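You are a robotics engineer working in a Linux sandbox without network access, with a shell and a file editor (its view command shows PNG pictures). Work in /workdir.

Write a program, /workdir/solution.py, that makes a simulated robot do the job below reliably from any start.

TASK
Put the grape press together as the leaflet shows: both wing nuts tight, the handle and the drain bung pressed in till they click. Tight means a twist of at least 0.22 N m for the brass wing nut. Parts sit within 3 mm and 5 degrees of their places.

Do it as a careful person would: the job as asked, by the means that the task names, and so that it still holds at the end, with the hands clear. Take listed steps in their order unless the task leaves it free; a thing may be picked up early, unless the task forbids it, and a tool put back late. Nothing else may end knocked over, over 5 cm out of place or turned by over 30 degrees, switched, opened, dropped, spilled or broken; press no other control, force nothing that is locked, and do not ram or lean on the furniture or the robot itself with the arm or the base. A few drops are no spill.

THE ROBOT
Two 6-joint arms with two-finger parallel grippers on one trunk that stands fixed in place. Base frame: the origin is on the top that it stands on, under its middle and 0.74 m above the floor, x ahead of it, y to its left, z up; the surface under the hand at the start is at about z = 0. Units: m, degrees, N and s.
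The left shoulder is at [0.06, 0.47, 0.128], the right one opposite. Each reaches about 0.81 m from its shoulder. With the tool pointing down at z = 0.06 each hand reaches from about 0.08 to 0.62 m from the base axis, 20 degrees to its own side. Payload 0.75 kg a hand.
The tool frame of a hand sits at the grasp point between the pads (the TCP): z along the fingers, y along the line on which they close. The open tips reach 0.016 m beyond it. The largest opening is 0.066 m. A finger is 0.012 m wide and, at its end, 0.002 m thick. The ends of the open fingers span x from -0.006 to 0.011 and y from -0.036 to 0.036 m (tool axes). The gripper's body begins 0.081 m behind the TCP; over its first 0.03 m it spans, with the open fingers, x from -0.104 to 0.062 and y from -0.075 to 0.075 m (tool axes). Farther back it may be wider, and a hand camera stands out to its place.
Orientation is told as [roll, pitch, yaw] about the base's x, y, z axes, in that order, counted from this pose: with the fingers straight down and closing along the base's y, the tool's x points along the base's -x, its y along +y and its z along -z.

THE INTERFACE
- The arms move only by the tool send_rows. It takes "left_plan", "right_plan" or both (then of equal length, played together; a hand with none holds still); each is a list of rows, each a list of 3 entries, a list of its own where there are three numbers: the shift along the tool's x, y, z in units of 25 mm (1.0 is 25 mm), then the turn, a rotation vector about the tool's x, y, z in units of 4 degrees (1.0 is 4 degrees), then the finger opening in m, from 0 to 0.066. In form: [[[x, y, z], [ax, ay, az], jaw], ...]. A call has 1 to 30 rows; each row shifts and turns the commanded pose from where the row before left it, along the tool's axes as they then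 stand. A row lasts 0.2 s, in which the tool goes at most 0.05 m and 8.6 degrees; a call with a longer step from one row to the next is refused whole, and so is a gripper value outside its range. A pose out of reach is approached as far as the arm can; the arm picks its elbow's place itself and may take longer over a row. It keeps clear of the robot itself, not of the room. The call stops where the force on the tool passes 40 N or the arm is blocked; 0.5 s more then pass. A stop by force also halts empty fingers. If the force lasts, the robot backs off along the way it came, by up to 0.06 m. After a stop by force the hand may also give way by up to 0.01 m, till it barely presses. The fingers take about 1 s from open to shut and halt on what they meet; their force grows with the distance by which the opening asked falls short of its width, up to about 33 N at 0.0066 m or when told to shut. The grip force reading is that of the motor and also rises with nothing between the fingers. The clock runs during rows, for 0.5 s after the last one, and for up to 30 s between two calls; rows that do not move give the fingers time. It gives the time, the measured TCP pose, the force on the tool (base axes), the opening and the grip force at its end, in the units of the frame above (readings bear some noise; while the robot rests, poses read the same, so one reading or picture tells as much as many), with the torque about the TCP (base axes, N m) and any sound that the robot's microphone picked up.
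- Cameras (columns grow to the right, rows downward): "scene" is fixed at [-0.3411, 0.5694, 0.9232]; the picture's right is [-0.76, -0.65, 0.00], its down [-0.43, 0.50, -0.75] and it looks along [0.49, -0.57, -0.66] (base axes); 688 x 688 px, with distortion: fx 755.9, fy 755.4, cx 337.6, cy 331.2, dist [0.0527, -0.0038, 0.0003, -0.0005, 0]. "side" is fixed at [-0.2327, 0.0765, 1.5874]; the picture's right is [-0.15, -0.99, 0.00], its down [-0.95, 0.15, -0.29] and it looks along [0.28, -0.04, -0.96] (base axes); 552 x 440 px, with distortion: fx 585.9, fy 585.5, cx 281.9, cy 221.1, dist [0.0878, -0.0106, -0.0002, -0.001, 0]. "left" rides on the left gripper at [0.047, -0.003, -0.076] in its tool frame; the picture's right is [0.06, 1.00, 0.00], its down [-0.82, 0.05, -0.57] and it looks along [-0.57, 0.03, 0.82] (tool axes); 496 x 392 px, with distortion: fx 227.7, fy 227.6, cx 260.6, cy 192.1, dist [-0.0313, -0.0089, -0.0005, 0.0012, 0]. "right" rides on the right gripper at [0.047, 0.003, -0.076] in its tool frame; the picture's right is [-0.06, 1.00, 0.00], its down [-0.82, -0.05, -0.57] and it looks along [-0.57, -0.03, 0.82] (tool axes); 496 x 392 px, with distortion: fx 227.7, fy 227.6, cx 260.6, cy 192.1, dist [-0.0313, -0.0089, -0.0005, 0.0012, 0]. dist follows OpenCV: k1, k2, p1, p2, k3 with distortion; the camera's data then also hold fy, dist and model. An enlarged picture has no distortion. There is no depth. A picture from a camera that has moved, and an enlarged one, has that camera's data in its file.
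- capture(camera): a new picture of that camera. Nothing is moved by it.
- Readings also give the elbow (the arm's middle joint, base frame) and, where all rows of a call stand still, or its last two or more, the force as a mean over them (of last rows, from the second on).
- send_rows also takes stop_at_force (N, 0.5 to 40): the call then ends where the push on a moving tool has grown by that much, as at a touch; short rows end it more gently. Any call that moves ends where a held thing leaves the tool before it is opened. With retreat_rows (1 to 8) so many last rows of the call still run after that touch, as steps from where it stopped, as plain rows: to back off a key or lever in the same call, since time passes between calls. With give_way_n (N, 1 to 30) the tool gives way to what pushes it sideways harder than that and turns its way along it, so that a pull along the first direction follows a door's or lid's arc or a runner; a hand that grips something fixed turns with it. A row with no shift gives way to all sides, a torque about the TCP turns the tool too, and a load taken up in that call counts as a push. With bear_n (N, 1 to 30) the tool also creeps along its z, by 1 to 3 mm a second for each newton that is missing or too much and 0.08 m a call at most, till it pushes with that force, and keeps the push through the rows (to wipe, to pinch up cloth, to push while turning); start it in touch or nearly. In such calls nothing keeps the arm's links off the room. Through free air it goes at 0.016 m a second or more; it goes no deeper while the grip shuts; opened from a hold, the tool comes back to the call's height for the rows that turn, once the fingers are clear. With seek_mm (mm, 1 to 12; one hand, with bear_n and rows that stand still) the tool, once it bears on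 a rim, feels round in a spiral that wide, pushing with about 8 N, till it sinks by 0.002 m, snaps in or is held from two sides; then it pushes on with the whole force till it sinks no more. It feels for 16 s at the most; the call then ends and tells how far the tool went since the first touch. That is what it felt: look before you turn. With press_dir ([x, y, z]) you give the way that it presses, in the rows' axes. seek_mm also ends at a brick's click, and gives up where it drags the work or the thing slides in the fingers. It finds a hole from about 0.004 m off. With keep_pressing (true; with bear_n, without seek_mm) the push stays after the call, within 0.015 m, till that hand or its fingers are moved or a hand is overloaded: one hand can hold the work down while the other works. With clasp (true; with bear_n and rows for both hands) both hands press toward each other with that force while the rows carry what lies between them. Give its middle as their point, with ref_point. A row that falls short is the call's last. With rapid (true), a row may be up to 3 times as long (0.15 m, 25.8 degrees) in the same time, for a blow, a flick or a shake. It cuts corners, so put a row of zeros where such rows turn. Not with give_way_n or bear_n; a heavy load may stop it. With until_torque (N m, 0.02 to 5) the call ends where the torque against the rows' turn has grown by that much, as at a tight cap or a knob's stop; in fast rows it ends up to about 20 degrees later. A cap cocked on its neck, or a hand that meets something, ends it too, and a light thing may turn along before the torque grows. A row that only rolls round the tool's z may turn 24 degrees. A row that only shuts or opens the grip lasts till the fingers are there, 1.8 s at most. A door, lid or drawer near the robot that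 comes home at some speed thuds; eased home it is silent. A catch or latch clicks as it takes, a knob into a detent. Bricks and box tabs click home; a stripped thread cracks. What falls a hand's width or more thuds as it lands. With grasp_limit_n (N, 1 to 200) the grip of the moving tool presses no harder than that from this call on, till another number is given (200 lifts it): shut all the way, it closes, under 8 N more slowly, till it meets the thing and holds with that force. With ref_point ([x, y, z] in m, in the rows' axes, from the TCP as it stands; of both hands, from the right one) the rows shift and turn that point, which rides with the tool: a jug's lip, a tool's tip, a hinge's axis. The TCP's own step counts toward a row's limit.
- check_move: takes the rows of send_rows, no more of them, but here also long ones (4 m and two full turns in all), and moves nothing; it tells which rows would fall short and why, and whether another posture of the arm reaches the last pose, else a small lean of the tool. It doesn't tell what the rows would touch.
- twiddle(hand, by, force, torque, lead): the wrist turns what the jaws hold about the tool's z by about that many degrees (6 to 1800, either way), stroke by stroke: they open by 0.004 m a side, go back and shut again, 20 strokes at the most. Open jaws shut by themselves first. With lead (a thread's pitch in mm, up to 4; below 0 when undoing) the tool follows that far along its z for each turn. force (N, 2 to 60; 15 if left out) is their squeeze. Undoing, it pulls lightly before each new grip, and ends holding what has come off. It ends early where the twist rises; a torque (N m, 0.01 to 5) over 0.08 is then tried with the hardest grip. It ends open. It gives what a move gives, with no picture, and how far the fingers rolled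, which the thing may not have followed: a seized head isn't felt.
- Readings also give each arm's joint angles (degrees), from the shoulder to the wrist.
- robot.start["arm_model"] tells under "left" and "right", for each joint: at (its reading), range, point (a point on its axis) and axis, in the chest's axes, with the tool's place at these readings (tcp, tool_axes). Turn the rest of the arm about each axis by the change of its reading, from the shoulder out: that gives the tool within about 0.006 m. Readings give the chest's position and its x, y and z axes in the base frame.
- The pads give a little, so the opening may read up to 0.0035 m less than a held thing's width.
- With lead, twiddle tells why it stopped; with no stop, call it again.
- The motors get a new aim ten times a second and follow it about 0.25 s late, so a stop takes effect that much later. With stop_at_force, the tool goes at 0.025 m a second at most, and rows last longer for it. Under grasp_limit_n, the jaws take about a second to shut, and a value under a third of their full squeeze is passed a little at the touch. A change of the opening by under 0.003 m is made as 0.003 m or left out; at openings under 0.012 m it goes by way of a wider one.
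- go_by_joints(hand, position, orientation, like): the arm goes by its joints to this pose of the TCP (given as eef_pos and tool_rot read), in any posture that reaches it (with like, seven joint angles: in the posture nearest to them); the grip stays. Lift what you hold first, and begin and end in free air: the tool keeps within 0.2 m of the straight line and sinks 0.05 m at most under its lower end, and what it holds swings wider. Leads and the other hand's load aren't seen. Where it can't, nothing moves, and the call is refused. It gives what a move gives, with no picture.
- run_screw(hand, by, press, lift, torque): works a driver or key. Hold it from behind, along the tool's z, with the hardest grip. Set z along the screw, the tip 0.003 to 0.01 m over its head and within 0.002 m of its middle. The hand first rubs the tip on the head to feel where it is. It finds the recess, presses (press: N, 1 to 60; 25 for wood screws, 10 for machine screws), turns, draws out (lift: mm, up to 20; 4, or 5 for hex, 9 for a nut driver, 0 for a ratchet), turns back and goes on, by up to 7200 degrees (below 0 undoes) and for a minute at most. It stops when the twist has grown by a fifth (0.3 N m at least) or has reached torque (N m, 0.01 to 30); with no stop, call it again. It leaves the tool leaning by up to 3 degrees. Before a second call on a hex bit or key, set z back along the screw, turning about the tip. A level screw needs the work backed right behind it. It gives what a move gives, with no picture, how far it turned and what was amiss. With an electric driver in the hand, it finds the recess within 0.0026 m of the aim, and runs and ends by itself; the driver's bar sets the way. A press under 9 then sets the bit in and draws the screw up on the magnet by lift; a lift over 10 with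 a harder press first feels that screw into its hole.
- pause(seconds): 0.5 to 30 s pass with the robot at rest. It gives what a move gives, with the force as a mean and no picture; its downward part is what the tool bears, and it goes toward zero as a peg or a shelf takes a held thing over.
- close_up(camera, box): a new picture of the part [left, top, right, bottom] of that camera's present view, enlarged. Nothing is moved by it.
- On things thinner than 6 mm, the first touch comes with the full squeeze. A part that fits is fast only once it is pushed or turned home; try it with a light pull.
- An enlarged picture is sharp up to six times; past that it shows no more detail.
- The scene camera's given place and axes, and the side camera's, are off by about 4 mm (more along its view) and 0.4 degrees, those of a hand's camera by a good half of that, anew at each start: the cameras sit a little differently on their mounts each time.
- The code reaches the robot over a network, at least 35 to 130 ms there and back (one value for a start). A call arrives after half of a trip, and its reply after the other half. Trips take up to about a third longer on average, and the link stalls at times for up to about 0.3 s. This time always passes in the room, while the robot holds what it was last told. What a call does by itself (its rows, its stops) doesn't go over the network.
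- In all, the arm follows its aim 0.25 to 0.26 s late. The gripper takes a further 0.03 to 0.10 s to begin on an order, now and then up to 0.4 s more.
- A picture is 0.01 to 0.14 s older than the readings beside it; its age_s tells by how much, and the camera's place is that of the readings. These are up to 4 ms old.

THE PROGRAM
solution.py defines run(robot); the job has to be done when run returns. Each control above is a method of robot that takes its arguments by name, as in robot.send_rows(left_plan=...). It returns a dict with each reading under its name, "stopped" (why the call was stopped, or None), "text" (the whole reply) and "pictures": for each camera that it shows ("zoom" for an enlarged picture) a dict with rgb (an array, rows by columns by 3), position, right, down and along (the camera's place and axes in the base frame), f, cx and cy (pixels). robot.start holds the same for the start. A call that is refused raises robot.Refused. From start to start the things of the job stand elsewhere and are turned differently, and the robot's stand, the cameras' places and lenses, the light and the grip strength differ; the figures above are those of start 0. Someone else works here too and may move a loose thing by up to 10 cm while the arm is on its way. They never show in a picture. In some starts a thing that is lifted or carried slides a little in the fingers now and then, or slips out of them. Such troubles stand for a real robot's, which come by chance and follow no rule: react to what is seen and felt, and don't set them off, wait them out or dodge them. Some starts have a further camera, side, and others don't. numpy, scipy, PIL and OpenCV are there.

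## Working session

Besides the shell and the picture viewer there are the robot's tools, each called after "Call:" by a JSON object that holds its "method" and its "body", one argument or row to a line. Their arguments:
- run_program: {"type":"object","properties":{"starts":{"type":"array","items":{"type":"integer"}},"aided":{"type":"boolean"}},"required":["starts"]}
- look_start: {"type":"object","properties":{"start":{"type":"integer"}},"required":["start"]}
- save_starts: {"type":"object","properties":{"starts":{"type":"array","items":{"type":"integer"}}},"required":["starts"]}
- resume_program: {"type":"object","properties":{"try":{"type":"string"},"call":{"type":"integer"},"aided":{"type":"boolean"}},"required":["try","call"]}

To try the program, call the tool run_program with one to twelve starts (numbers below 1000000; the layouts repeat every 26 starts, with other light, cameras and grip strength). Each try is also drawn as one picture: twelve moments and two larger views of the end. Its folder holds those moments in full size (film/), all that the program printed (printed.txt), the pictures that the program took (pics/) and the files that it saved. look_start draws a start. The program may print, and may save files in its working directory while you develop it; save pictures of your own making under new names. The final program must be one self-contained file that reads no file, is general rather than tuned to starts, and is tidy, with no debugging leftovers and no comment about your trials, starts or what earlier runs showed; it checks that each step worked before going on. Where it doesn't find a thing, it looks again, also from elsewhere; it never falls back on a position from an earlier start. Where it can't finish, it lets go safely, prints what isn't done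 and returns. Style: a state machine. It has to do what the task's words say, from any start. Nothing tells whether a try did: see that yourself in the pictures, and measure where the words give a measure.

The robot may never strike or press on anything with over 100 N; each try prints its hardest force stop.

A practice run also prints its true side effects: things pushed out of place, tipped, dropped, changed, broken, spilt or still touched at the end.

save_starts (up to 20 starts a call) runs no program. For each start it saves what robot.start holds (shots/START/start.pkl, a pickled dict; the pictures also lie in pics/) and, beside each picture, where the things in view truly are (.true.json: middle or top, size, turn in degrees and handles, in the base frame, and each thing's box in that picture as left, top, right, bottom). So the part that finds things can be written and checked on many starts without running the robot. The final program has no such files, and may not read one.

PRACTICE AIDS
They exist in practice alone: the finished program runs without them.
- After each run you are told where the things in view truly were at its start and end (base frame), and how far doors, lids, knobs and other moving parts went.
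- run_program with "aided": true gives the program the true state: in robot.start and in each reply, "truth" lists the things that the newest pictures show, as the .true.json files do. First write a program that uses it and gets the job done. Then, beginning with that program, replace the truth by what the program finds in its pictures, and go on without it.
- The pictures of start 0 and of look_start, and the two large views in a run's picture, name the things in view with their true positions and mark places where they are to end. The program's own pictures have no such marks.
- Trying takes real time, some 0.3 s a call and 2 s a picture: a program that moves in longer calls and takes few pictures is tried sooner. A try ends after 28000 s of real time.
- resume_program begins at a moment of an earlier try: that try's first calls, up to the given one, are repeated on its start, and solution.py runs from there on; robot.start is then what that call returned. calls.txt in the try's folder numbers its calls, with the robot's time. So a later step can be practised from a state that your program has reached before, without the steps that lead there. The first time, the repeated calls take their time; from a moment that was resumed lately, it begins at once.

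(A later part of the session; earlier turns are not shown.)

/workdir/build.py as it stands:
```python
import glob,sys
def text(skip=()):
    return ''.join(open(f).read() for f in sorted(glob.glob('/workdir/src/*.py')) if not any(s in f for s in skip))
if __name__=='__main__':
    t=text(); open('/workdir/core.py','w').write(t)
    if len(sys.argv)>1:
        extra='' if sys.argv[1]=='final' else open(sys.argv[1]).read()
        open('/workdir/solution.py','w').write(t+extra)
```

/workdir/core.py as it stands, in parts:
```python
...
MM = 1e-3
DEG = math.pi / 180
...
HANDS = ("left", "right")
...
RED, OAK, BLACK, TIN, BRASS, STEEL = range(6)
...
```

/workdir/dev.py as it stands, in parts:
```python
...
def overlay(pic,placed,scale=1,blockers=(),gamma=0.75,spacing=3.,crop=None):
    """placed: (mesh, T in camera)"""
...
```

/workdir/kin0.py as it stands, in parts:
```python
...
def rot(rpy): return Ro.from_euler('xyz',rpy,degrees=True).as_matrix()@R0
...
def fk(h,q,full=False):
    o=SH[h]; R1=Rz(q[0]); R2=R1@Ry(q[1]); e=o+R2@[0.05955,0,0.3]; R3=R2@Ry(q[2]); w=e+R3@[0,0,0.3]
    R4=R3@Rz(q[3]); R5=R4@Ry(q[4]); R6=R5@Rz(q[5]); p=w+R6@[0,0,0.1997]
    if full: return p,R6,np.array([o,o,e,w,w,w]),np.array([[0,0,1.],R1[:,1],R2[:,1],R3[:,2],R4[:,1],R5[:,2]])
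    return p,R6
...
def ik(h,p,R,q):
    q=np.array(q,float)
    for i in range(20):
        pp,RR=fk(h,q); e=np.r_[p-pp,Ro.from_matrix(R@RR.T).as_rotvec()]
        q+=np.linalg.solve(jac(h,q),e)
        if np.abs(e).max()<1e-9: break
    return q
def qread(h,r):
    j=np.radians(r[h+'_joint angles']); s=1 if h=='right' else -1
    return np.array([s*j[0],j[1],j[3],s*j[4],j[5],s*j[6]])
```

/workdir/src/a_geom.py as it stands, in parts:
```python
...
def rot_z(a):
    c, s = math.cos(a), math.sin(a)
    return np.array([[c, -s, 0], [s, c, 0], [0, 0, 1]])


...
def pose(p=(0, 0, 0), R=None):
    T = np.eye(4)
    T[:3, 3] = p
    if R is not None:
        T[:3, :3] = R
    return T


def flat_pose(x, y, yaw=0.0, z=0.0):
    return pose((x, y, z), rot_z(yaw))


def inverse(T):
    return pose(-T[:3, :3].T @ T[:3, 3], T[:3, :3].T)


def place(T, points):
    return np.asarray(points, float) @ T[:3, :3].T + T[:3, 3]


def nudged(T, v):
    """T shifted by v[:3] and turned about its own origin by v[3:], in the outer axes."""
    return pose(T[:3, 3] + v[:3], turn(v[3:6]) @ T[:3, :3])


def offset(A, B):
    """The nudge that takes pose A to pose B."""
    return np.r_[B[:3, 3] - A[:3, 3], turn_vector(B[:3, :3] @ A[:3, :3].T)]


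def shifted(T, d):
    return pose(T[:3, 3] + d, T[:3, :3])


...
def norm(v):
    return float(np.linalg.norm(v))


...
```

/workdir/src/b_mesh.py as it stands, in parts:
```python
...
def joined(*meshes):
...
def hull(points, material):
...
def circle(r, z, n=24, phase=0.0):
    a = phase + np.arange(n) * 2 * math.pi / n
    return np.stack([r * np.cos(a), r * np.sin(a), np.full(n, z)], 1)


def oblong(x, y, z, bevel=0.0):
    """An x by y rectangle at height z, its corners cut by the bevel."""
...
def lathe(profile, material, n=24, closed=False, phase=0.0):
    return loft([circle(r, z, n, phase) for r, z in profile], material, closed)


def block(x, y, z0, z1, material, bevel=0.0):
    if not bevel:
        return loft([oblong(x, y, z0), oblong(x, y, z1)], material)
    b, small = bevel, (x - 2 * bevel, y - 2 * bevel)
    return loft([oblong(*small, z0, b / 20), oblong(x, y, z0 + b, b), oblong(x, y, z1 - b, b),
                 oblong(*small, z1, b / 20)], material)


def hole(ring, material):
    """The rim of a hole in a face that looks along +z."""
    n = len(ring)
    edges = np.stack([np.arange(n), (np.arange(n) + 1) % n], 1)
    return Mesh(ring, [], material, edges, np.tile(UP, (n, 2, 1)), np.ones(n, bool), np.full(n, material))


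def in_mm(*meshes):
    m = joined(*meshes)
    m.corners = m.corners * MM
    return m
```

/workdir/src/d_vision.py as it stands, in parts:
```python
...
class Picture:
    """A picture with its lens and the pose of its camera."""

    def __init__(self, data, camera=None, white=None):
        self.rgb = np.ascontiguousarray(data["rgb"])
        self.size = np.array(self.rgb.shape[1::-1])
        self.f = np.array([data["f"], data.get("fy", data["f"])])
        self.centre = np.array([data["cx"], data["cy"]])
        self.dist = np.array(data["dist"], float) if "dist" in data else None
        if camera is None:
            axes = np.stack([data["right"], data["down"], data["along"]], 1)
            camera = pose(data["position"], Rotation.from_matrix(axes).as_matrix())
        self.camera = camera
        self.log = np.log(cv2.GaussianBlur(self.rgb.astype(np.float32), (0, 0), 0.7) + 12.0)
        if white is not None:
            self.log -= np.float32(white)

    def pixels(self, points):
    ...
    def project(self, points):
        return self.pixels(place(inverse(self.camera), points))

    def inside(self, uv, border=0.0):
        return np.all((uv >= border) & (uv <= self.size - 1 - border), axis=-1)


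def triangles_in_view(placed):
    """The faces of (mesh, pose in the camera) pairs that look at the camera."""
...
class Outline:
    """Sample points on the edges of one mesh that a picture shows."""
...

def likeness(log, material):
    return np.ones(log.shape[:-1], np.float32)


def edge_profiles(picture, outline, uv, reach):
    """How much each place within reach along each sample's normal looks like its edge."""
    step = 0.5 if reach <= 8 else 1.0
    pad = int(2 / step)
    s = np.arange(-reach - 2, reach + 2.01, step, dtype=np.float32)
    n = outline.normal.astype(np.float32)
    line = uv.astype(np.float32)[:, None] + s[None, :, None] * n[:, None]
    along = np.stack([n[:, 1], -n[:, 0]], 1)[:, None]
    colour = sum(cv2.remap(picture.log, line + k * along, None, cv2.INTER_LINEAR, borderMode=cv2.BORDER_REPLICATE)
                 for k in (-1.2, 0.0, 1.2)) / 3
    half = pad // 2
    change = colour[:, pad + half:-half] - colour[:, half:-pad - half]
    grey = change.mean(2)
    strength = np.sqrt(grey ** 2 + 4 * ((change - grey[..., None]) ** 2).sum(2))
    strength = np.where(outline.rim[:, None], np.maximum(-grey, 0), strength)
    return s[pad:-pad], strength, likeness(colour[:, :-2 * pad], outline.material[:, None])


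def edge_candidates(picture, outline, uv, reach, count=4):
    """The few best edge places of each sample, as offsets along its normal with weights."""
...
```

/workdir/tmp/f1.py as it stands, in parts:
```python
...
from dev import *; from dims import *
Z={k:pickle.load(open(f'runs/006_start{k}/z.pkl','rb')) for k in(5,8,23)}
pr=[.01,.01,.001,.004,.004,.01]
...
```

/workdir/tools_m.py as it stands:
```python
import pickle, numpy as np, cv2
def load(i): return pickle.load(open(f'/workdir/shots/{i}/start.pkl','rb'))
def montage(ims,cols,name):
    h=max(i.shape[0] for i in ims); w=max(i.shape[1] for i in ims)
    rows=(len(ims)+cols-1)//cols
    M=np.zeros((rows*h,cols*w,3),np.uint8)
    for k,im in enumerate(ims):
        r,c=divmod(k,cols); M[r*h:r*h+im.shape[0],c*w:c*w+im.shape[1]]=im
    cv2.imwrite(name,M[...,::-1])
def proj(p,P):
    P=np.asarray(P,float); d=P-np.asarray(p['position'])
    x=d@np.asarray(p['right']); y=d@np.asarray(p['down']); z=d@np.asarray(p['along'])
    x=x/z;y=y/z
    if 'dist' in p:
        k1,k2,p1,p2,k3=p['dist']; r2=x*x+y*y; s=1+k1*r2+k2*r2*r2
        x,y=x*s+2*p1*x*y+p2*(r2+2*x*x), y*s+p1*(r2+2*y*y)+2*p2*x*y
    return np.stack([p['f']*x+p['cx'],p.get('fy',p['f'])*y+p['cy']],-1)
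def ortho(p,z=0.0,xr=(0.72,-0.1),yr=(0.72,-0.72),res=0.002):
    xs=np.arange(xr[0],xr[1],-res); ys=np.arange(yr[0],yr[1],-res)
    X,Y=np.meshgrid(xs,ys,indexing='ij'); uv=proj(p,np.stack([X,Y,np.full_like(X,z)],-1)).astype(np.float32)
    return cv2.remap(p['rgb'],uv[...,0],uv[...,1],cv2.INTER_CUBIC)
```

View /workdir/tmp/a.png

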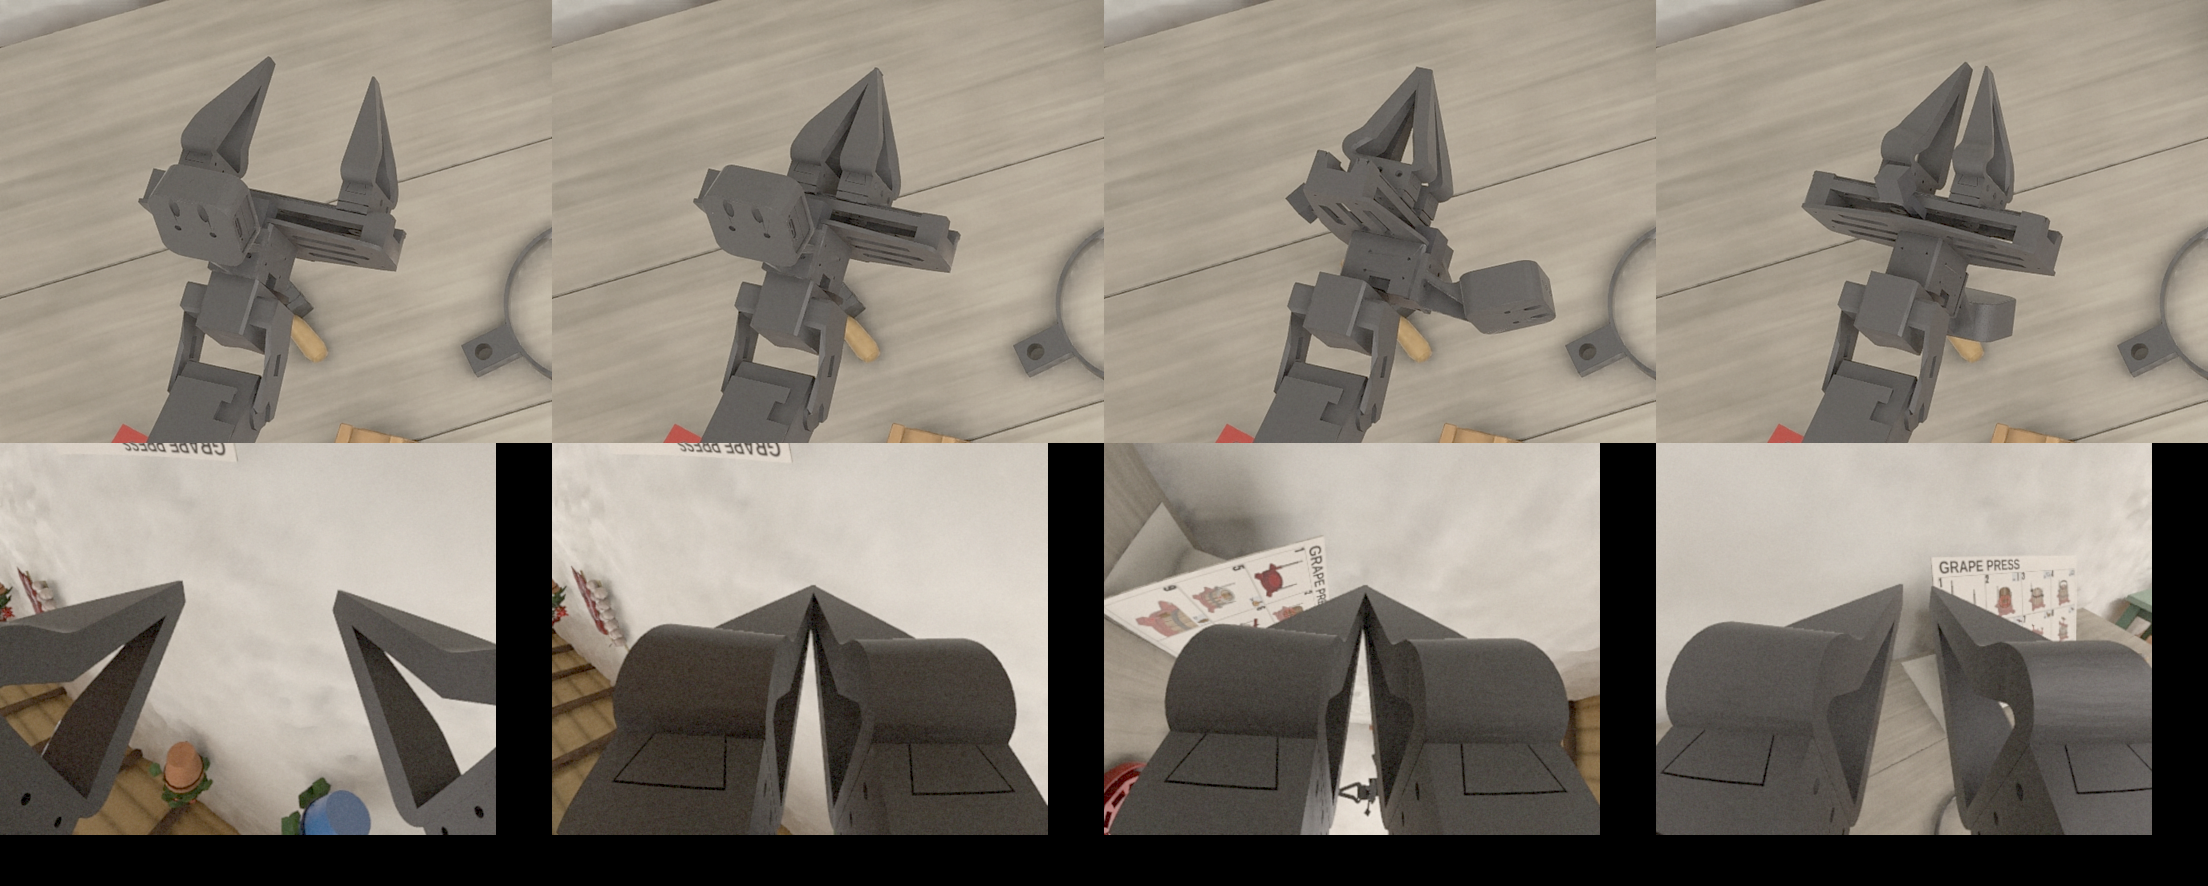

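```bash
cd /workdir
cat > tmp/an2.py <<'E'
import sys; sys.path.insert(0,'/workdir')
from kin0 import *; import pickle
np.set_printoptions(precision=2,suppress=True,linewidth=200)
for st in (1,4,8,9):
  log=pickle.load(open(f'runs/007_start{st}/log.pkl','rb'))
  for h in('left','right'):
    D=[]; qp=None
    for L in log:
        if L['h']!=h: continue
        r=L['r']; p=np.array(r[h+'_eef_pos']); R=rot(r[h+'_tool_rot']); q=ik(h,p,R,L['qc'])
        p,R,O,A=fk(h,q,True); F=np.array(r[h+'_force']); tau=np.cross(A,O[3]-O)@F
        g=lambda P:np.einsum('ij,ij->i',np.cross(A,P-O),np.tile([0,0,-1.],(6,1)))
        if L['tag'] in('move','jump'): sg=np.sign(L['qc']-qp)*(np.abs(L['qc']-qp)>.05) if qp is not None else np.zeros(6)
        D.append(dict(tag=L['tag'],e=np.degrees(q-L['qc']),tau=tau,sg=sg,ge=g(O[2]),gw=g(O[3]),gt=g(p),gx=g(O[3]+R[:,0]*.1),t=r['t'])); qp=L['qc']
    print(st,h)
    for j in range(6):
        out=''
        for tag in('move','zero'):
            S=[d for d in D if d['tag']==tag and d['sg'][j]]
            X=np.array([[1,d['sg'][j],d['gw'][j] if j<3 else d['gt'][j]]+([d['ge'][j]] if j==1 else [])+([d['gt'][j]-d['gw'][j]] if j in(1,2) else []) for d in S]); y=np.array([d['e'][j] for d in S])
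            c=np.linalg.lstsq(X,y,rcond=None)[0]; out+=f' {tag} {c} rms {np.std(y-X@c):.2f} |'
        if j<3:
            S=[d for d in D if d['tag']!='jump']; X=np.array([[1,d['tau'][j],d['gw'][j]]+([d['ge'][j]] if j==1 else [])+[d['gt'][j]-d['gw'][j]] for d in S]); y=np.array([d['e'][j] for d in S])
            c=np.linalg.lstsq(X,y,rcond=None)[0]; out+=f' tau {c} rms {np.std(y-X@c):.2f} |tau| {np.mean([abs(d["tau"][j]) for d in S if d["tag"]=="move"]):.2f}'
        if st in(1,8) and (h=='right' or j in(1,2)) or j==1: print('  ',j,out)
    if st==1 and h=='right':
        for d in D[15:21]+D[35:40]: print(d['tag'],d['t'],d['e'],d['tau'][:3],d['sg'])
E
python3 tmp/an2.py
```

```text
1 left
   1  move [-0.48 -1.11  1.88  4.24  5.84] rms 0.30 | zero [ 2.12 -0.98 -6.2  11.12  4.38] rms 0.26 | tau [  4.35   0.41 -13.57  16.29   4.96] rms 0.27 |tau| 2.12
   2  move [-10.81  -0.65  39.34  -6.59] rms 0.50 | zero [-13.19  -0.44  47.33  -5.87] rms 0.40 | tau [-4.6   0.23 17.78 -4.89] rms 0.49 |tau| 1.82
1 right
   0  move [ 0.09 -0.27  0.  ] rms 0.11 | zero [ 0.09 -0.19  0.  ] rms 0.08 | tau [0.08 0.4  0.   0.  ] rms 0.16 |tau| 0.33
   1  move [-1.38 -1.05  6.27 -1.79  2.51] rms 0.19 | zero [-1.04 -0.98  5.09 -0.26  2.08] rms 0.17 | tau [-0.47  0.44  2.79  0.07  4.24] rms 0.23 |tau| 2.00
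   2  move [-4.07 -0.44 15.39 -2.1 ] rms 0.34 | zero [-5.5  -0.32 19.94 -1.1 ] rms 0.31 | tau [ 1.3   0.22 -3.12 -0.15] rms 0.33 |tau| 1.55
   3  move [-0.03 -0.29  3.39] rms 0.15 | zero [-0.06 -0.16  2.71] rms 0.15 |
   4  move [-0.06 -0.27  2.24] rms 0.23 | zero [ 0.02 -0.19  0.82] rms 0.21 |
   5  move [ 0.04 -0.38 -0.  ] rms 0.14 | zero [ 0.03 -0.22 -0.  ] rms 0.12 |
move 179.2 [ 0.32  0.04  1.16 -0.5  -0.36  0.23] [ 0.28 -1.27  1.49] [-1.  1. -1.  1.  1. -1.]
zero 180.0 [ 0.17  0.15  0.92 -0.12 -0.27  0.18] [ 0.31 -1.34  1.45] [-1.  1. -1.  1.  1. -1.]
pause 182.6 [ 0.14  0.24  0.73 -0.11 -0.17  0.17] [ 0.6  -1.56  1.04] [-1.  1. -1.  1.  1. -1.]
pause 185.1 [ 0.12  0.28  0.66 -0.1  -0.14  0.16] [ 0.31 -1.18  0.81] [-1.  1. -1.  1.  1. -1.]
pause 187.7 [ 0.09  0.38  0.43 -0.09 -0.    0.16] [ 0.51 -1.41  0.51] [-1.  1. -1.  1.  1. -1.]
move 190.1 [-0.14  2.28 -0.35  0.3   0.5   0.44] [-0.57  2.51 -1.82] [ 0. -1.  1. -1. -1. -1.]
zero 224.2 [-0.02  0.33  0.68  0.08 -0.33 -0.23] [-0.37 -1.14  1.31] [ 1.  1. -1. -1.  1.  1.]
pause 226.8 [ 0.    0.37  0.61  0.08 -0.31 -0.21] [-0.63 -1.44  0.84] [ 1.  1. -1. -1.  1.  1.]
pause 229.4 [ 0.03  0.37  0.63  0.09 -0.33 -0.28] [-0.19 -1.52  0.57] [ 1.  1. -1. -1.  1.  1.]
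pause 231.9 [ 0.04  0.38  0.64  0.09 -0.34 -0.27] [-0.32 -1.31  0.53] [ 1.  1. -1. -1.  1.  1.]
move 234.2 [ 0.31  2.29  0.3  -0.15  0.01 -0.5 ] [ 0.11  2.32 -1.86] [-1. -1.  1.  0. -1.  1.]
4 left
   1  move [-3.34 -1.12 12.65 -7.4   3.67] rms 0.17 | zero [ 0.19 -1.05  1.49  2.63  1.61] rms 0.20 | tau [ 3.04  0.42 -9.04 11.99  4.21] rms 0.24 |tau| 2.33
4 right
   1  move [-3.28 -1.1  12.31 -6.84  3.67] rms 0.15 | zero [-3.34 -0.99 12.19 -6.44  4.7 ] rms 0.18 | tau [ 0.34  0.44 -0.32  4.22  4.53] rms 0.19 |tau| 2.21
8 left
   1  move [  4.58  -1.31 -14.91  20.68   5.27] rms 0.22 | zero [  4.1   -1.23 -11.14  14.81   1.31] rms 0.23 | tau [-0.72  0.41  3.87 -0.36  2.23] rms 0.20 |tau| 2.40
   2  move [-6.79 -0.51 24.28 -0.53] rms 0.37 | zero [-4.79 -0.41 17.84 -1.98] rms 0.34 | tau [ 3.24  0.31 -9.68 -0.79] rms 0.32 |tau| 1.32
8 right
   0  move [ 0.12 -0.25  0.  ] rms 0.11 | zero [ 0.12 -0.19  0.  ] rms 0.12 | tau [0.13 0.45 0.   0.  ] rms 0.17 |tau| 0.28
   1  move [ -4.74  -1.    18.37 -13.77   2.09] rms 0.14 | zero [-3.86 -0.93 14.74 -8.38  5.05] rms 0.14 | tau [-0.26  0.43  2.59  1.18  4.06] rms 0.19 |tau| 2.07
   2  move [ 2.45 -0.58 -7.38  2.08] rms 0.22 | zero [-4.39 -0.48 15.58  1.83] rms 0.22 | tau [  4.69   0.26 -15.08   3.32] rms 0.22 |tau| 1.96
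   3  move [-0.   -0.19  2.96] rms 0.15 | zero [ 0.02 -0.1   2.4 ] rms 0.14 |
   4  move [-0.03 -0.33 -1.31] rms 0.19 | zero [ 0.   -0.23 -1.54] rms 0.22 |
   5  move [ 0.18 -0.43  0.  ] rms 0.17 | zero [ 0.15 -0.28  0.  ] rms 0.21 |
9 left
   1  move [ -2.59  -0.97  11.87 -10.29  -1.91] rms 0.21 | zero [ -2.96  -0.86  12.8  -10.13  -0.54] rms 0.21 | tau [-1.76  0.41  8.1  -5.94  1.27] rms 0.23 |tau| 1.89
9 right
   1  move [ -6.42  -1.08  24.03 -19.23  -1.18] rms 0.17 | zero [-10.34  -0.96  34.42 -25.94   2.31] rms 0.16 | tau [-1.97  0.39  7.17 -2.92  3.25] rms 0.23 |tau| 2.52
```

```bash
cd /workdir
cat > tmp/c1.py <<'E'
import sys; sys.path.insert(0,'/workdir')
from dev import *
g=np.array([(x,y,0) for x in np.arange(.1,.55,.01) for y in np.arange(-.5,.5,.01)])
H=np.zeros((3,600,600),np.float32); Ws=[]
def add(pic,w,k):
    L=np.log(cv2.GaussianBlur(pic.rgb.astype(np.float32),(0,0),.7)+12)-w; L=L.reshape(-1,3)
    a=L[:,0]-L[:,1]; b=L[:,1]-L[:,2]; v=L.mean(1)
    H[k]+=np.histogram2d(b,a,600,[[-.4,1.1],[-.3,1.2]])[0]
    if k==0: H[2]+=np.histogram2d(v,a+b,600,[[-2,1],[-.5,1.5]])[0]
for i in range(40):
    s=load(i); ws=[]
    for c,p in s['pictures'].items():
        pic=Picture(p); u=pic.project(g); u=u[pic.inside(u)].astype(int); L=pic.log[u[:,1],u[:,0]]; v=L.mean(1); L=L[v>np.percentile(v,45)]
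        w=np.median(L,0); ws.append(np.r_[w[0]-w[1],w[1]-w[2],np.exp(w.mean())/100])
    if i%5==0: print(i,np.array(ws).ravel())
for st in(1,4,8,9):
    log=[L for L in pickle.load(open(f'runs/007_start{st}/log.pkl','rb')) if 'pic' in L]; ws=[]
    for L in log:
        pic=Picture(L['pic']); P=pic.log[:140].reshape(-1,3); w=np.median(P,0); ws.append(np.r_[w[0]-w[1],w[1]-w[2],np.exp(w.mean())/100])
        pic.rgb=pic.rgb[:150]; add(pic,w,0)
    ws=np.array(ws); print(st,np.median(ws[:24],0),ws[:24].std(0),np.median(ws[24:],0),ws[24:].std(0))
for k in(5,8,23):
    Z=pickle.load(open(f'runs/006_start{k}/z.pkl','rb'))
    for c in('scene','side'):
        for n in('nut1','nut2','bung'):
            pic=Picture(Z[c,n]); add(pic,np.median(pic.log.reshape(-1,3),0),1)
ims=[]
for k,h in enumerate(H):
    im=cv2.applyColorMap((255*np.log1p(cv2.GaussianBlur(h,(0,0),1.5))/np.log1p(h.max()/10)).clip(0,255).astype(np.uint8),cv2.COLORMAP_TURBO)[...,::-1].copy()
    (x0,x1),(y0,y1)=((-.3,1.2),(-.4,1.1)) if k<2 else((-.5,1.5),(-2,1))
    for t in np.arange(-2,2,.2 if k<2 else .5):
        x=int((t-x0)/(x1-x0)*600); y=int((t-y0)/(y1-y0)*600)
        cv2.line(im,(x,0),(x,12),(255,255,255)); cv2.putText(im,'%.1f'%t,(x-10,26),0,.4,(255,255,255)); cv2.line(im,(0,y),(12,y),(255,255,255)); cv2.putText(im,'%.1f'%t,(14,y+4),0,.4,(255,255,255))
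    ims.append(im)
montage(ims,3,'tmp/a.png')
E
python3 tmp/c1.py
```

```text
0 [0.11 0.17 1.03 0.12 0.17 1.19 0.1  0.17 1.05 0.13 0.17 1.06]
5 [0.16 0.21 0.98 0.12 0.17 1.09 0.16 0.2  1.31 0.09 0.15 1.13]
10 [0.14 0.2  1.17 0.15 0.19 1.26 0.14 0.2  1.24 0.13 0.18 1.23]
15 [0.11 0.14 1.3  0.14 0.15 1.32 0.1  0.13 1.44 0.1  0.14 1.34]
20 [0.17 0.23 1.12 0.16 0.25 1.46 0.07 0.16 1.08 0.13 0.22 1.33]
25 [0.19 0.2  1.04 0.12 0.17 1.15 0.1  0.15 1.2  0.13 0.17 1.16]
30 [0.05 0.16 1.17 0.07 0.16 0.91 0.06 0.15 0.93 0.09 0.19 1.1 ]
35 [0.08 0.11 0.99 0.12 0.16 1.1  0.13 0.17 1.08 0.09 0.13 1.08]
1 [0.15 0.2  1.08] [0.08 0.02 0.13] [0.14 0.18 0.97] [0.05 0.02 0.1 ]
4 [0.17 0.16 1.02] [0.09 0.05 0.15] [0.2  0.13 1.03] [0.06 0.05 0.1 ]
8 [0.22 0.17 0.95] [0.05 0.01 0.09] [0.21 0.17 1.27] [0.06 0.04 0.11]
9 [0.17 0.15 0.95] [0.08 0.02 0.1 ] [0.19 0.16 1.12] [0.05 0.02 0.14]
```

View /workdir/tmp/a.png

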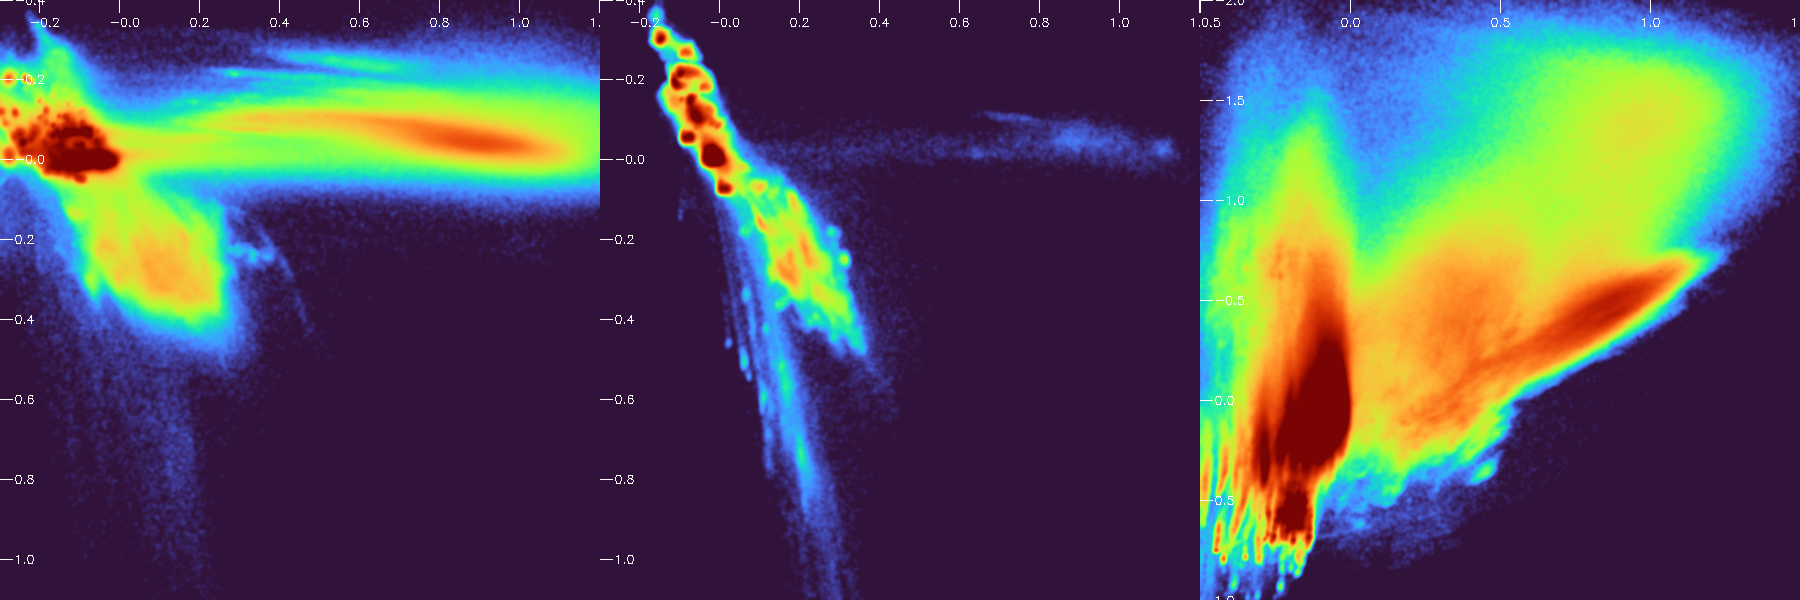

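```bash
cd /workdir; cat > src/c_parts.py <<'E'

# ---------------------------------------------------------------- the parts (sizes in mm)

POST_Y, SLOT_RADIUS, DECK_Z = 94.0, 58.0, 31.0
SLEEVE_Z, SHOULDER_Z, STUD_Z = 62.8, 160.0, 189.0
DRAIN_X, SPOUT_Z = -106.0, 22.5
SLOT_ANGLES = [(15 + 30 * k) * DEG for k in range(12)]


def base_mesh():
    pieces = [lathe([(81.5, 0), (81.5, 21), (79.5, 21), (79.5, 8), (60, 8), (60, 0)], RED, 48, closed=True),
              lathe([(72.8, 5), (72.8, DECK_Z)], RED, 12),
              block(43, 32, 0, SPOUT_Z, RED).moved((-100.5, 0, 0)),
              hole(circle(5.1, SPOUT_Z, 16) + (DRAIN_X, 0, 0), RED)]
    slot = hole(oblong(12.1, 23.2, DECK_Z) + (SLOT_RADIUS, 0, 0), RED)
    pieces += [slot.moved(R=rot_z(a)) for a in SLOT_ANGLES]
    for side in (1, -1):
        post = joined(lathe([(9.7, 5), (9.7, SLEEVE_Z)], RED, 16), lathe([(6, 58), (6, SHOULDER_Z)], STEEL, 16),
                      lathe([(4, 155), (4, STUD_Z - 1), (3, STUD_Z)], STEEL, 16))
        pieces += [post.moved((0, side * POST_Y, 0)), block(37, 60.6, 0, 12, RED).moved((0, side * 100.3, 0))]
    return in_mm(*pieces)


BASE = base_mesh()

E
python3 - <<'E'
s=open('/workdir/src/d_vision.py').read()
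s=s.replace('''    def __init__(self, data, camera=None, white=None):''','''    def __init__(self, data, camera=None):''')
s=s.replace('''        if white is not None:
            self.log -= np.float32(white)
''','''        self.log -= self._table_colour()
        self._grain = {}

    def _table_colour(self):
        """The bench top's colour, which stands for the light and the camera's cast."""
        log = self.log[::4, ::4].reshape(-1, 3)
        log = log[log[:, 1] > math.log(70)]
        chroma = log[:, :2] - log[:, 1:]
        cast, level = np.array([0.125, 0.175]), math.log(110)
        for radius in (0.09, 0.06, 0.04):
            near = np.abs(chroma - cast).max(1) < radius
            if near.sum() > 300:
                cast, level = np.median(chroma[near], 0), np.median(log[near, 1])
        return np.float32([level + cast[0], level, level - cast[1]])

    def grain(self, blur):
        """Per pixel the direction of the edges near it, as a doubled angle weighted by their strength."""
        if blur not in self._grain:
            grey = self.log.mean(2, keepdims=True)
            mixed = np.concatenate([grey, 2 * (self.log - grey)], 2)
            gx, gy = (cv2.Sobel(mixed, cv2.CV_32F, *d, scale=0.25) for d in ((1, 0), (0, 1)))
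            xx, yy, xy = (gx * gx).sum(2), (gy * gy).sum(2), (gx * gy).sum(2)
            field = np.stack([xx - yy, 2 * xy], 2) / (xx + yy + 0.12 ** 2)[..., None]
            self._grain[blur] = cv2.GaussianBlur(field, (0, 0), blur) * np.float32(max(1.0, 0.6 * blur))
        return self._grain[blur]
''')
s=s.replace('''def likeness(log, material):
    return np.ones(log.shape[:-1], np.float32)
''','''def soft(x):
    return 0.5 + 0.5 * np.tanh(x)


def likeness(log, material):
    """From 0 to 1, how well colours, taken relative to the bench top's, suit a material."""
    a, b, v = log[..., 0] - log[..., 1], log[..., 1] - log[..., 2], log[..., 1]
    if material == RED:
        return soft((a - 0.22) / 0.1) * soft((0.5 * a - b - 0.02) / 0.08)
    if material == OAK:
        return soft((a + b - 0.17) / 0.07) * soft((b - 0.3 * a) / 0.06) * soft((a - 0.3 * b) / 0.05)
    if material == BRASS:
        return soft((b - 1.7 * a - 0.1) / 0.1) * soft((b - 0.22) / 0.1)
    if material == BLACK:
        return soft((-0.4 - v) / 0.2) * soft((0.03 - a - b) / 0.08)
    if material == TIN:
        return soft((-0.04 - a - b) / 0.04) * soft((v + 0.75) / 0.2)
    return np.full(a.shape, 0.6, np.float32)


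def suits(log, materials):
    """likeness for rows of colours, each row with a material of its own."""
    out = np.empty(log.shape[:-1], np.float32)
    for material in np.unique(materials):
        rows = materials == material
        out[rows] = likeness(log[rows], material)
    return out
''')
s=s.replace('''    return s[pad:-pad], strength, likeness(colour[:, :-2 * pad], outline.material[:, None])''','''    return s[pad:-pad], strength, 0.1 + 0.9 * suits(colour[:, :-2 * pad], outline.material)''')
s+='''
class View:
    """A picture, its camera's pose in some frame, and the things there that may be in the way."""

    def __init__(self, picture, camera, blockers=()):
        self.picture, self.to_camera = picture, inverse(camera)
        self.blockers = triangles_in_view([(mesh, self.to_camera @ T) for mesh, T in blockers])

    def outline(self, mesh, T, **options):
        T = self.to_camera @ T
        return Outline(self.picture, mesh, T, np.concatenate([self.blockers, triangles_in_view([(mesh, T)])]), **options)

    def pixels(self, T, points):
        return self.picture.pixels(place(self.to_camera @ T, points))

    def scale(self, point):
        """Pixels per metre at a point."""
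        return self.picture.f[0] / max(0.03, place(self.to_camera, point)[2])


class Fit:
    """A fitted pose with its covariance, the share of the edge samples that were found, and their number."""

    def __init__(self, T, cov=None, share=0.0, count=0):
        self.T, self.cov, self.share, self.count = T, cov, share, count


def spread(shift, angle):
    """The covariance of a nudge from standard deviations in mm and degrees."""
    return np.diag(np.r_[np.broadcast_to(shift, 3) * MM, np.broadcast_to(angle, 3) * DEG] ** 2 + 1e-12)


def about(cov, lever):
    """The covariance of a body's nudge, told for the point that lies `lever` from the one it was told for."""
    A = np.eye(6)
    A[:3, 3:] = np.cross(np.eye(3), lever).T
    return A @ cov @ A.T


def turned(cov, R):
    A = np.kron(np.eye(2), R)
    return A @ cov @ A.T


def fit_pose(mesh, prior, cov, views, start=None, widths=(3, 2, 1.2, 0.8, 0.6)):
    """Slides a mesh onto the edges in the views, from a start pose and with a prior."""
    stiffness = np.linalg.inv(cov)
    x = np.zeros(6) if start is None else offset(prior, start)
    result = Fit(nudged(prior, x), cov)
    for index, width in enumerate(widths):
        T = nudged(prior, x)
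        if index % 2 == 0:
            outlines = [(view, view.outline(mesh, T, spacing=3.0)) for view in views]
        rows = []
        for view, outline in outlines:
            if len(outline):
                uv = view.pixels(T, outline.points)
                moved = [view.pixels(nudged(T, 1e-5 * e), outline.points) - uv for e in np.eye(6)]
                rows.append(((np.stack(moved, 1) * outline.normal[:, None]).sum(2) / 1e-5,
                             *edge_candidates(view.picture, outline, uv, max(3, int(2.5 * width)))))
        if not rows:
            break
        J, places, weight = (np.concatenate(column) for column in zip(*rows))
        step, noise = np.zeros(6), 6 * width ** 2
        for _ in range(7):
            p = weight * np.exp(-0.5 * ((places - (J @ step)[:, None]) / width) ** 2)
            p /= p.sum(1, keepdims=True) + 0.1
            H = J.T @ (J * p.sum(1, keepdims=True)) / noise + stiffness
            step = np.linalg.solve(H, J.T @ (p * places).sum(1) / noise - stiffness @ x)
        x = offset(prior, nudged(T, step))
        found = (weight * np.exp(-0.5 * (places - (J @ step)[:, None]) ** 2)).max(1)
        result = Fit(nudged(prior, x), np.linalg.inv(H), float(found.mean()), len(found))
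    return result


def pose_scores(mesh, T, nudges, views, blur):
    """How well the mesh's edges meet the pictures' at each small nudge of the pose T."""
    total, count = np.zeros(len(nudges)), 0
    turns = Rotation.from_rotvec(nudges[:, 3:]).as_matrix()
    for view in views:
        outline = view.outline(mesh, T, spacing=3.0, limit=160)
        if not len(outline):
            continue
        picture, R = view.picture, view.to_camera[:3, :3]
        points = np.einsum("kij,nj->nki", R @ turns, outline.points @ T[:3, :3].T)
        uv = picture.pixels(points + place(view.to_camera, T[:3, 3] + nudges[:, :3])).astype(np.float32)
        n = outline.normal.astype(np.float32)
        doubled = np.stack([n[:, 0] ** 2 - n[:, 1] ** 2, 2 * n[:, 0] * n[:, 1]], 1)
        edge = (cv2.remap(picture.grain(blur), uv, None, cv2.INTER_LINEAR) * doubled[:, None]).sum(2)
        colour = cv2.remap(picture.log, uv - (1.5 + blur) * n[:, None], None, cv2.INTER_NEAREST)
        total += (np.minimum(edge, 0.8) * (0.25 + 0.75 * suits(colour, outline.material))).sum(0)
        count += len(outline)
    return total / max(count, 20)


def find_pose(mesh, prior, cov, views, tries=3, samples=1500):
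    """Searches the prior's spread for the mesh, and fits it from the most promising poses."""
    values, axes = np.linalg.eigh(cov)
    draws = np.random.default_rng(0).uniform(-2.5, 2.5, (samples, 6))
    draws[0] = 0
    nudges = draws * np.sqrt(np.maximum(values, 0)) @ axes.T
    reach = max(view.scale(prior[:3, 3]) for view in views) * math.sqrt(np.linalg.eigvalsh(cov[:3, :3])[-1])
    blur = 1.5 if reach < 8 else 3.0 if reach < 25 else 5.0
    scores = pose_scores(mesh, prior, nudges, views, blur) - 0.002 * (draws ** 2).sum(1)
    corners = place(pose(R=prior[:3, :3]), mesh.corners[::max(1, len(mesh.corners) // 12)])
    apart = 1.5 * blur / max(view.scale(prior[:3, 3]) for view in views)
    fits = []
    for _ in range(tries):
        best = nudges[np.argmax(scores)]
        fits.append(fit_pose(mesh, prior, cov, views, nudged(prior, best), (1.3 * blur, blur, 1.5, 1.0, 0.8, 0.6)))
        d = nudges - best
        scores[np.linalg.norm(d[:, None, :3] + np.cross(d[:, None, 3:], corners), axis=2).max(1) < apart] = -1
    stiffness = np.linalg.inv(cov)
    return max(fits, key=lambda f: f.share * min(1.0, f.count / 30)
               - 0.002 * offset(prior, f.T) @ stiffness @ offset(prior, f.T))

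'''
open('/workdir/src/d_vision.py','w').write(s)
E
python3 build.py
cat > tmp/f2.py <<'E'
import sys,time; sys.path.insert(0,'/workdir')
from dev import *; from kin0 import *
from scipy.optimize import least_squares
def finger(s):
    P=[(-6,0,16),(11,0,16),(-6,2.5,16),(11,2.5,16),(-30,2,-50),(33,2,-50),(-30,34,-50),(33,34,-50),(-20,2,-70),(20,2,-70),(-20,34,-70),(20,34,-70)]
    return in_mm(hull([(x,s*(y+33),z) for x,y,z in P],BLACK))
FI=joined(finger(1),finger(-1))
out=[]
for run in sys.argv[1:]:
  log=[L for L in pickle.load(open(run+'/log.pkl','rb')) if 'pic' in L]; ims=[]
  for h in HANDS:
    O=[]; t0=time.time()
    for L in log:
        if L['h']!=h: continue
        pic=Picture(L['pic']); r=L['r']; Tt=pose(r[h+'_eef_pos'],rot(r[h+'_tool_rot'])); X=inverse(Tt)@pic.camera
        O.append(dict(run=run,h=h,pic=pic,r=r,X=X,q=qread(h,r),TB=flat_pose(.3,L.get('y0',-.1)),qc=L.get('qc')))
    X=O[0]['X']; X=nudged(X,np.mean([offset(X,o['X']) for o in O],0))
    for o in O: Tt=o['pic'].camera@inverse(X); o['q']=ik(h,Tt[:3,3],Tt[:3,:3],o['q']); o['X']=X
    def pred(x,o):
        p,R=fk(h,o['q']+x[:6]); return shifted(pose(p,R)@nudged(X,x[6:12]),np.r_[x[12:14],0])
    def res(x): return np.concatenate([o['W']@offset(o['C'],pred(x,o)) for o in O if o.get('ok')]+[x[6:9]/.002,x[9:12]/.005,x[12:14]/.003])
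    x=np.zeros(14)
    for rnd in range(3):
        for o in (O[:8] if rnd==0 else O):
            C=pred(x,o); Tt=C@inverse(X); TB=o['TB']; v=View(o['pic'],C,[(FI,Tt)])
            cov=about(spread(5,3) if rnd==0 else spread(2,.6),TB[:3,3]-Tt[:3,3])
            f=find_pose(BASE,TB,cov,[v],tries=4,samples=5000) if rnd==0 else find_pose(BASE,TB,cov,[v],tries=1,samples=300) if rnd==1 else fit_pose(BASE,TB,about(spread(5,1.5),TB[:3,3]-Tt[:3,3]),[v],start=o['Tf'] @ np.eye(4) if False else C@inverse(o['C'])@TB,widths=(1,.8,.6))
            o['C']=TB@inverse(f.T)@C; o['cov']=about(f.cov,o['C'][:3,3]-TB[:3,3]); o['fr']=f.share; o['n']=f.count; o['ok']=f.share>.5 and f.count>150
            o['W']=np.linalg.cholesky(np.linalg.inv(o['cov']+np.diag([1e-8]*3+[1e-7]*3))).T
        x=least_squares(res,x,loss='cauchy',f_scale=2,x_scale=.01).x
        if rnd!=1: print(np.array([o.get('fr',0) for o in (O[:8] if rnd==0 else O)]))
    E=np.array([offset(pred(x,o)@inverse(X),o['C']@inverse(X)) for o in O if o['ok']])
    print(run,h,'dq',x[:6]/DEG,'cam',x[6:9]*1e3,x[9:12]/DEG,'base',x[12:]*1e3,'rms',E[:,:3].std(0)*1e3,E[:,3:].std(0)/DEG,'t %.0f'%(time.time()-t0))
    ims+=[overlay(o['pic'],[(BASE,inverse(o['C'])@o['TB']),(FI,inverse(X))]) for o in O[:4]]
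    for o in O: del o['pic']
    out+=O
  pickle.dump(out,open('tmp/cams.pkl','wb'))
montage(ims,4,'tmp/a.png')
E
time python3 tmp/f2.py runs/007_start{1,4,9,8}
```

```text
[0.68 0.67 0.69 0.67 0.67 0.68 0.69 0.71]
[0.68 0.66 0.69 0.66 0.67 0.69 0.68 0.71 0.69 0.7  0.67 0.68 0.7  0.71 0.71 0.69 0.63 0.69 0.66 0.72 0.67 0.69 0.67 0.68]
runs/007_start1 left dq [ 0.17 -0.37 -0.11 -1.1  -0.79 -2.47] cam [ 3.6   2.32 -3.85] [ 0.04 -0.06 -0.03] base [2.79 1.76] rms [0.68 1.19 1.05] [0.29 0.15 0.08] t 5
[0.63 0.61 0.64 0.62 0.6  0.63 0.66 0.62]
[0.63 0.6  0.64 0.62 0.59 0.64 0.66 0.61 0.63 0.63 0.64 0.6  0.68 0.65 0.6  0.62 0.63 0.59 0.59 0.64 0.62 0.63 0.64 0.64]
runs/007_start1 right dq [-0.33 -0.04 -0.23  1.41 -1.73 -1.44] cam [ 1.02  1.08 -0.25] [ 0.15  0.06 -0.02] base [-1.31 -1.72] rms [0.97 0.97 1.12] [0.26 0.25 0.11] t 5
[0.65 0.63 0.67 0.7  0.65 0.65 0.68 0.68]
[0.64 0.62 0.66 0.69 0.65 0.65 0.69 0.67 0.65 0.66 0.64 0.66 0.7  0.68 0.7  0.68 0.62 0.65 0.63 0.68 0.64 0.68 0.66 0.62]
runs/007_start4 left dq [ 0.43 -0.07 -0.24 -1.64  0.69  0.66] cam [0.31 0.45 0.39] [-0.06 -0.12 -0.01] base [6.15 1.88] rms [0.94 1.5  0.8 ] [0.38 0.26 0.11] t 5
[0.75 0.67 0.7  0.69 0.71 0.69 0.74 0.68]
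[0.74 0.67 0.69 0.69 0.71 0.69 0.73 0.69 0.68 0.69 0.74 0.67 0.69 0.74 0.66 0.67 0.68 0.66 0.71 0.68 0.68 0.7  0.73 0.72]
runs/007_start4 right dq [-0.5  -0.1   0.26  0.93 -0.61 -2.83] cam [-2.14  1.81  0.5 ] [-0.06 -0.02 -0.03] base [1.96 0.32] rms [0.62 0.59 0.77] [0.18 0.16 0.08] t 5
[0.68 0.63 0.65 0.66 0.63 0.58 0.64 0.69]
[0.69 0.63 0.64 0.66 0.63 0.57 0.63 0.69 0.65 0.66 0.64 0.59 0.63 0.6  0.62 0.63 0.61 0.64 0.63 0.66 0.65 0.58 0.65 0.63]
runs/007_start9 left dq [-0.25 -0.03 -0.08  1.21  0.95  0.52] cam [ 0.7   0.09 -1.96] [-0.11 -0.01 -0.  ] base [7.24 0.43] rms [0.74 1.45 0.87] [0.37 0.2  0.1 ] t 4
[0.6  0.55 0.59 0.54 0.58 0.57 0.57 0.6 ]
[0.6  0.55 0.59 0.54 0.58 0.56 0.57 0.59 0.57 0.6  0.62 0.56 0.55 0.54 0.52 0.6  0.56 0.56 0.62 0.54 0.59 0.56 0.61 0.58]
runs/007_start9 right dq [ 0.08 -0.79  0.83  0.48 -0.71 -1.08] cam [-1.24 -1.38 -0.63] [-0.11 -0.2   0.02] base [ 8.35 -1.33] rms [0.73 0.93 1.44] [0.29 0.2  0.14] t 5
[0.71 0.72 0.68 0.67 0.69 0.68 0.68 0.7 ]
[0.71 0.72 0.67 0.66 0.68 0.69 0.67 0.69 0.67 0.71 0.67 0.68 0.68 0.69 0.66 0.68 0.68 0.7  0.71 0.76 0.65 0.68 0.68 0.66]
runs/007_start8 left dq [ 0.01 -0.28 -0.04 -0.49  0.19 -2.39] cam [-0.18  0.31  0.79] [-0.08 -0.3  -0.  ] base [6.03 2.16] rms [0.48 0.94 0.77] [0.26 0.1  0.12] t 4
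[0.69 0.74 0.72 0.71 0.73 0.7  0.69 0.7 ]
[0.69 0.73 0.72 0.71 0.73 0.69 0.69 0.69 0.72 0.67 0.68 0.72 0.71 0.7  0.71 0.69 0.72 0.69 0.74 0.71 0.72 0.71 0.72 0.75]
runs/007_start8 right dq [ 0.01  0.02 -0.33 -0.26  0.52 -1.22] cam [-1.16 -0.71  0.35] [-0.03 -0.13  0.01] base [4.58 0.44] rms [0.33 0.71 0.54] [0.18 0.09 0.07] t 4
real	0m37.087s
user	0m36.400s
sys	0m1.081s
```

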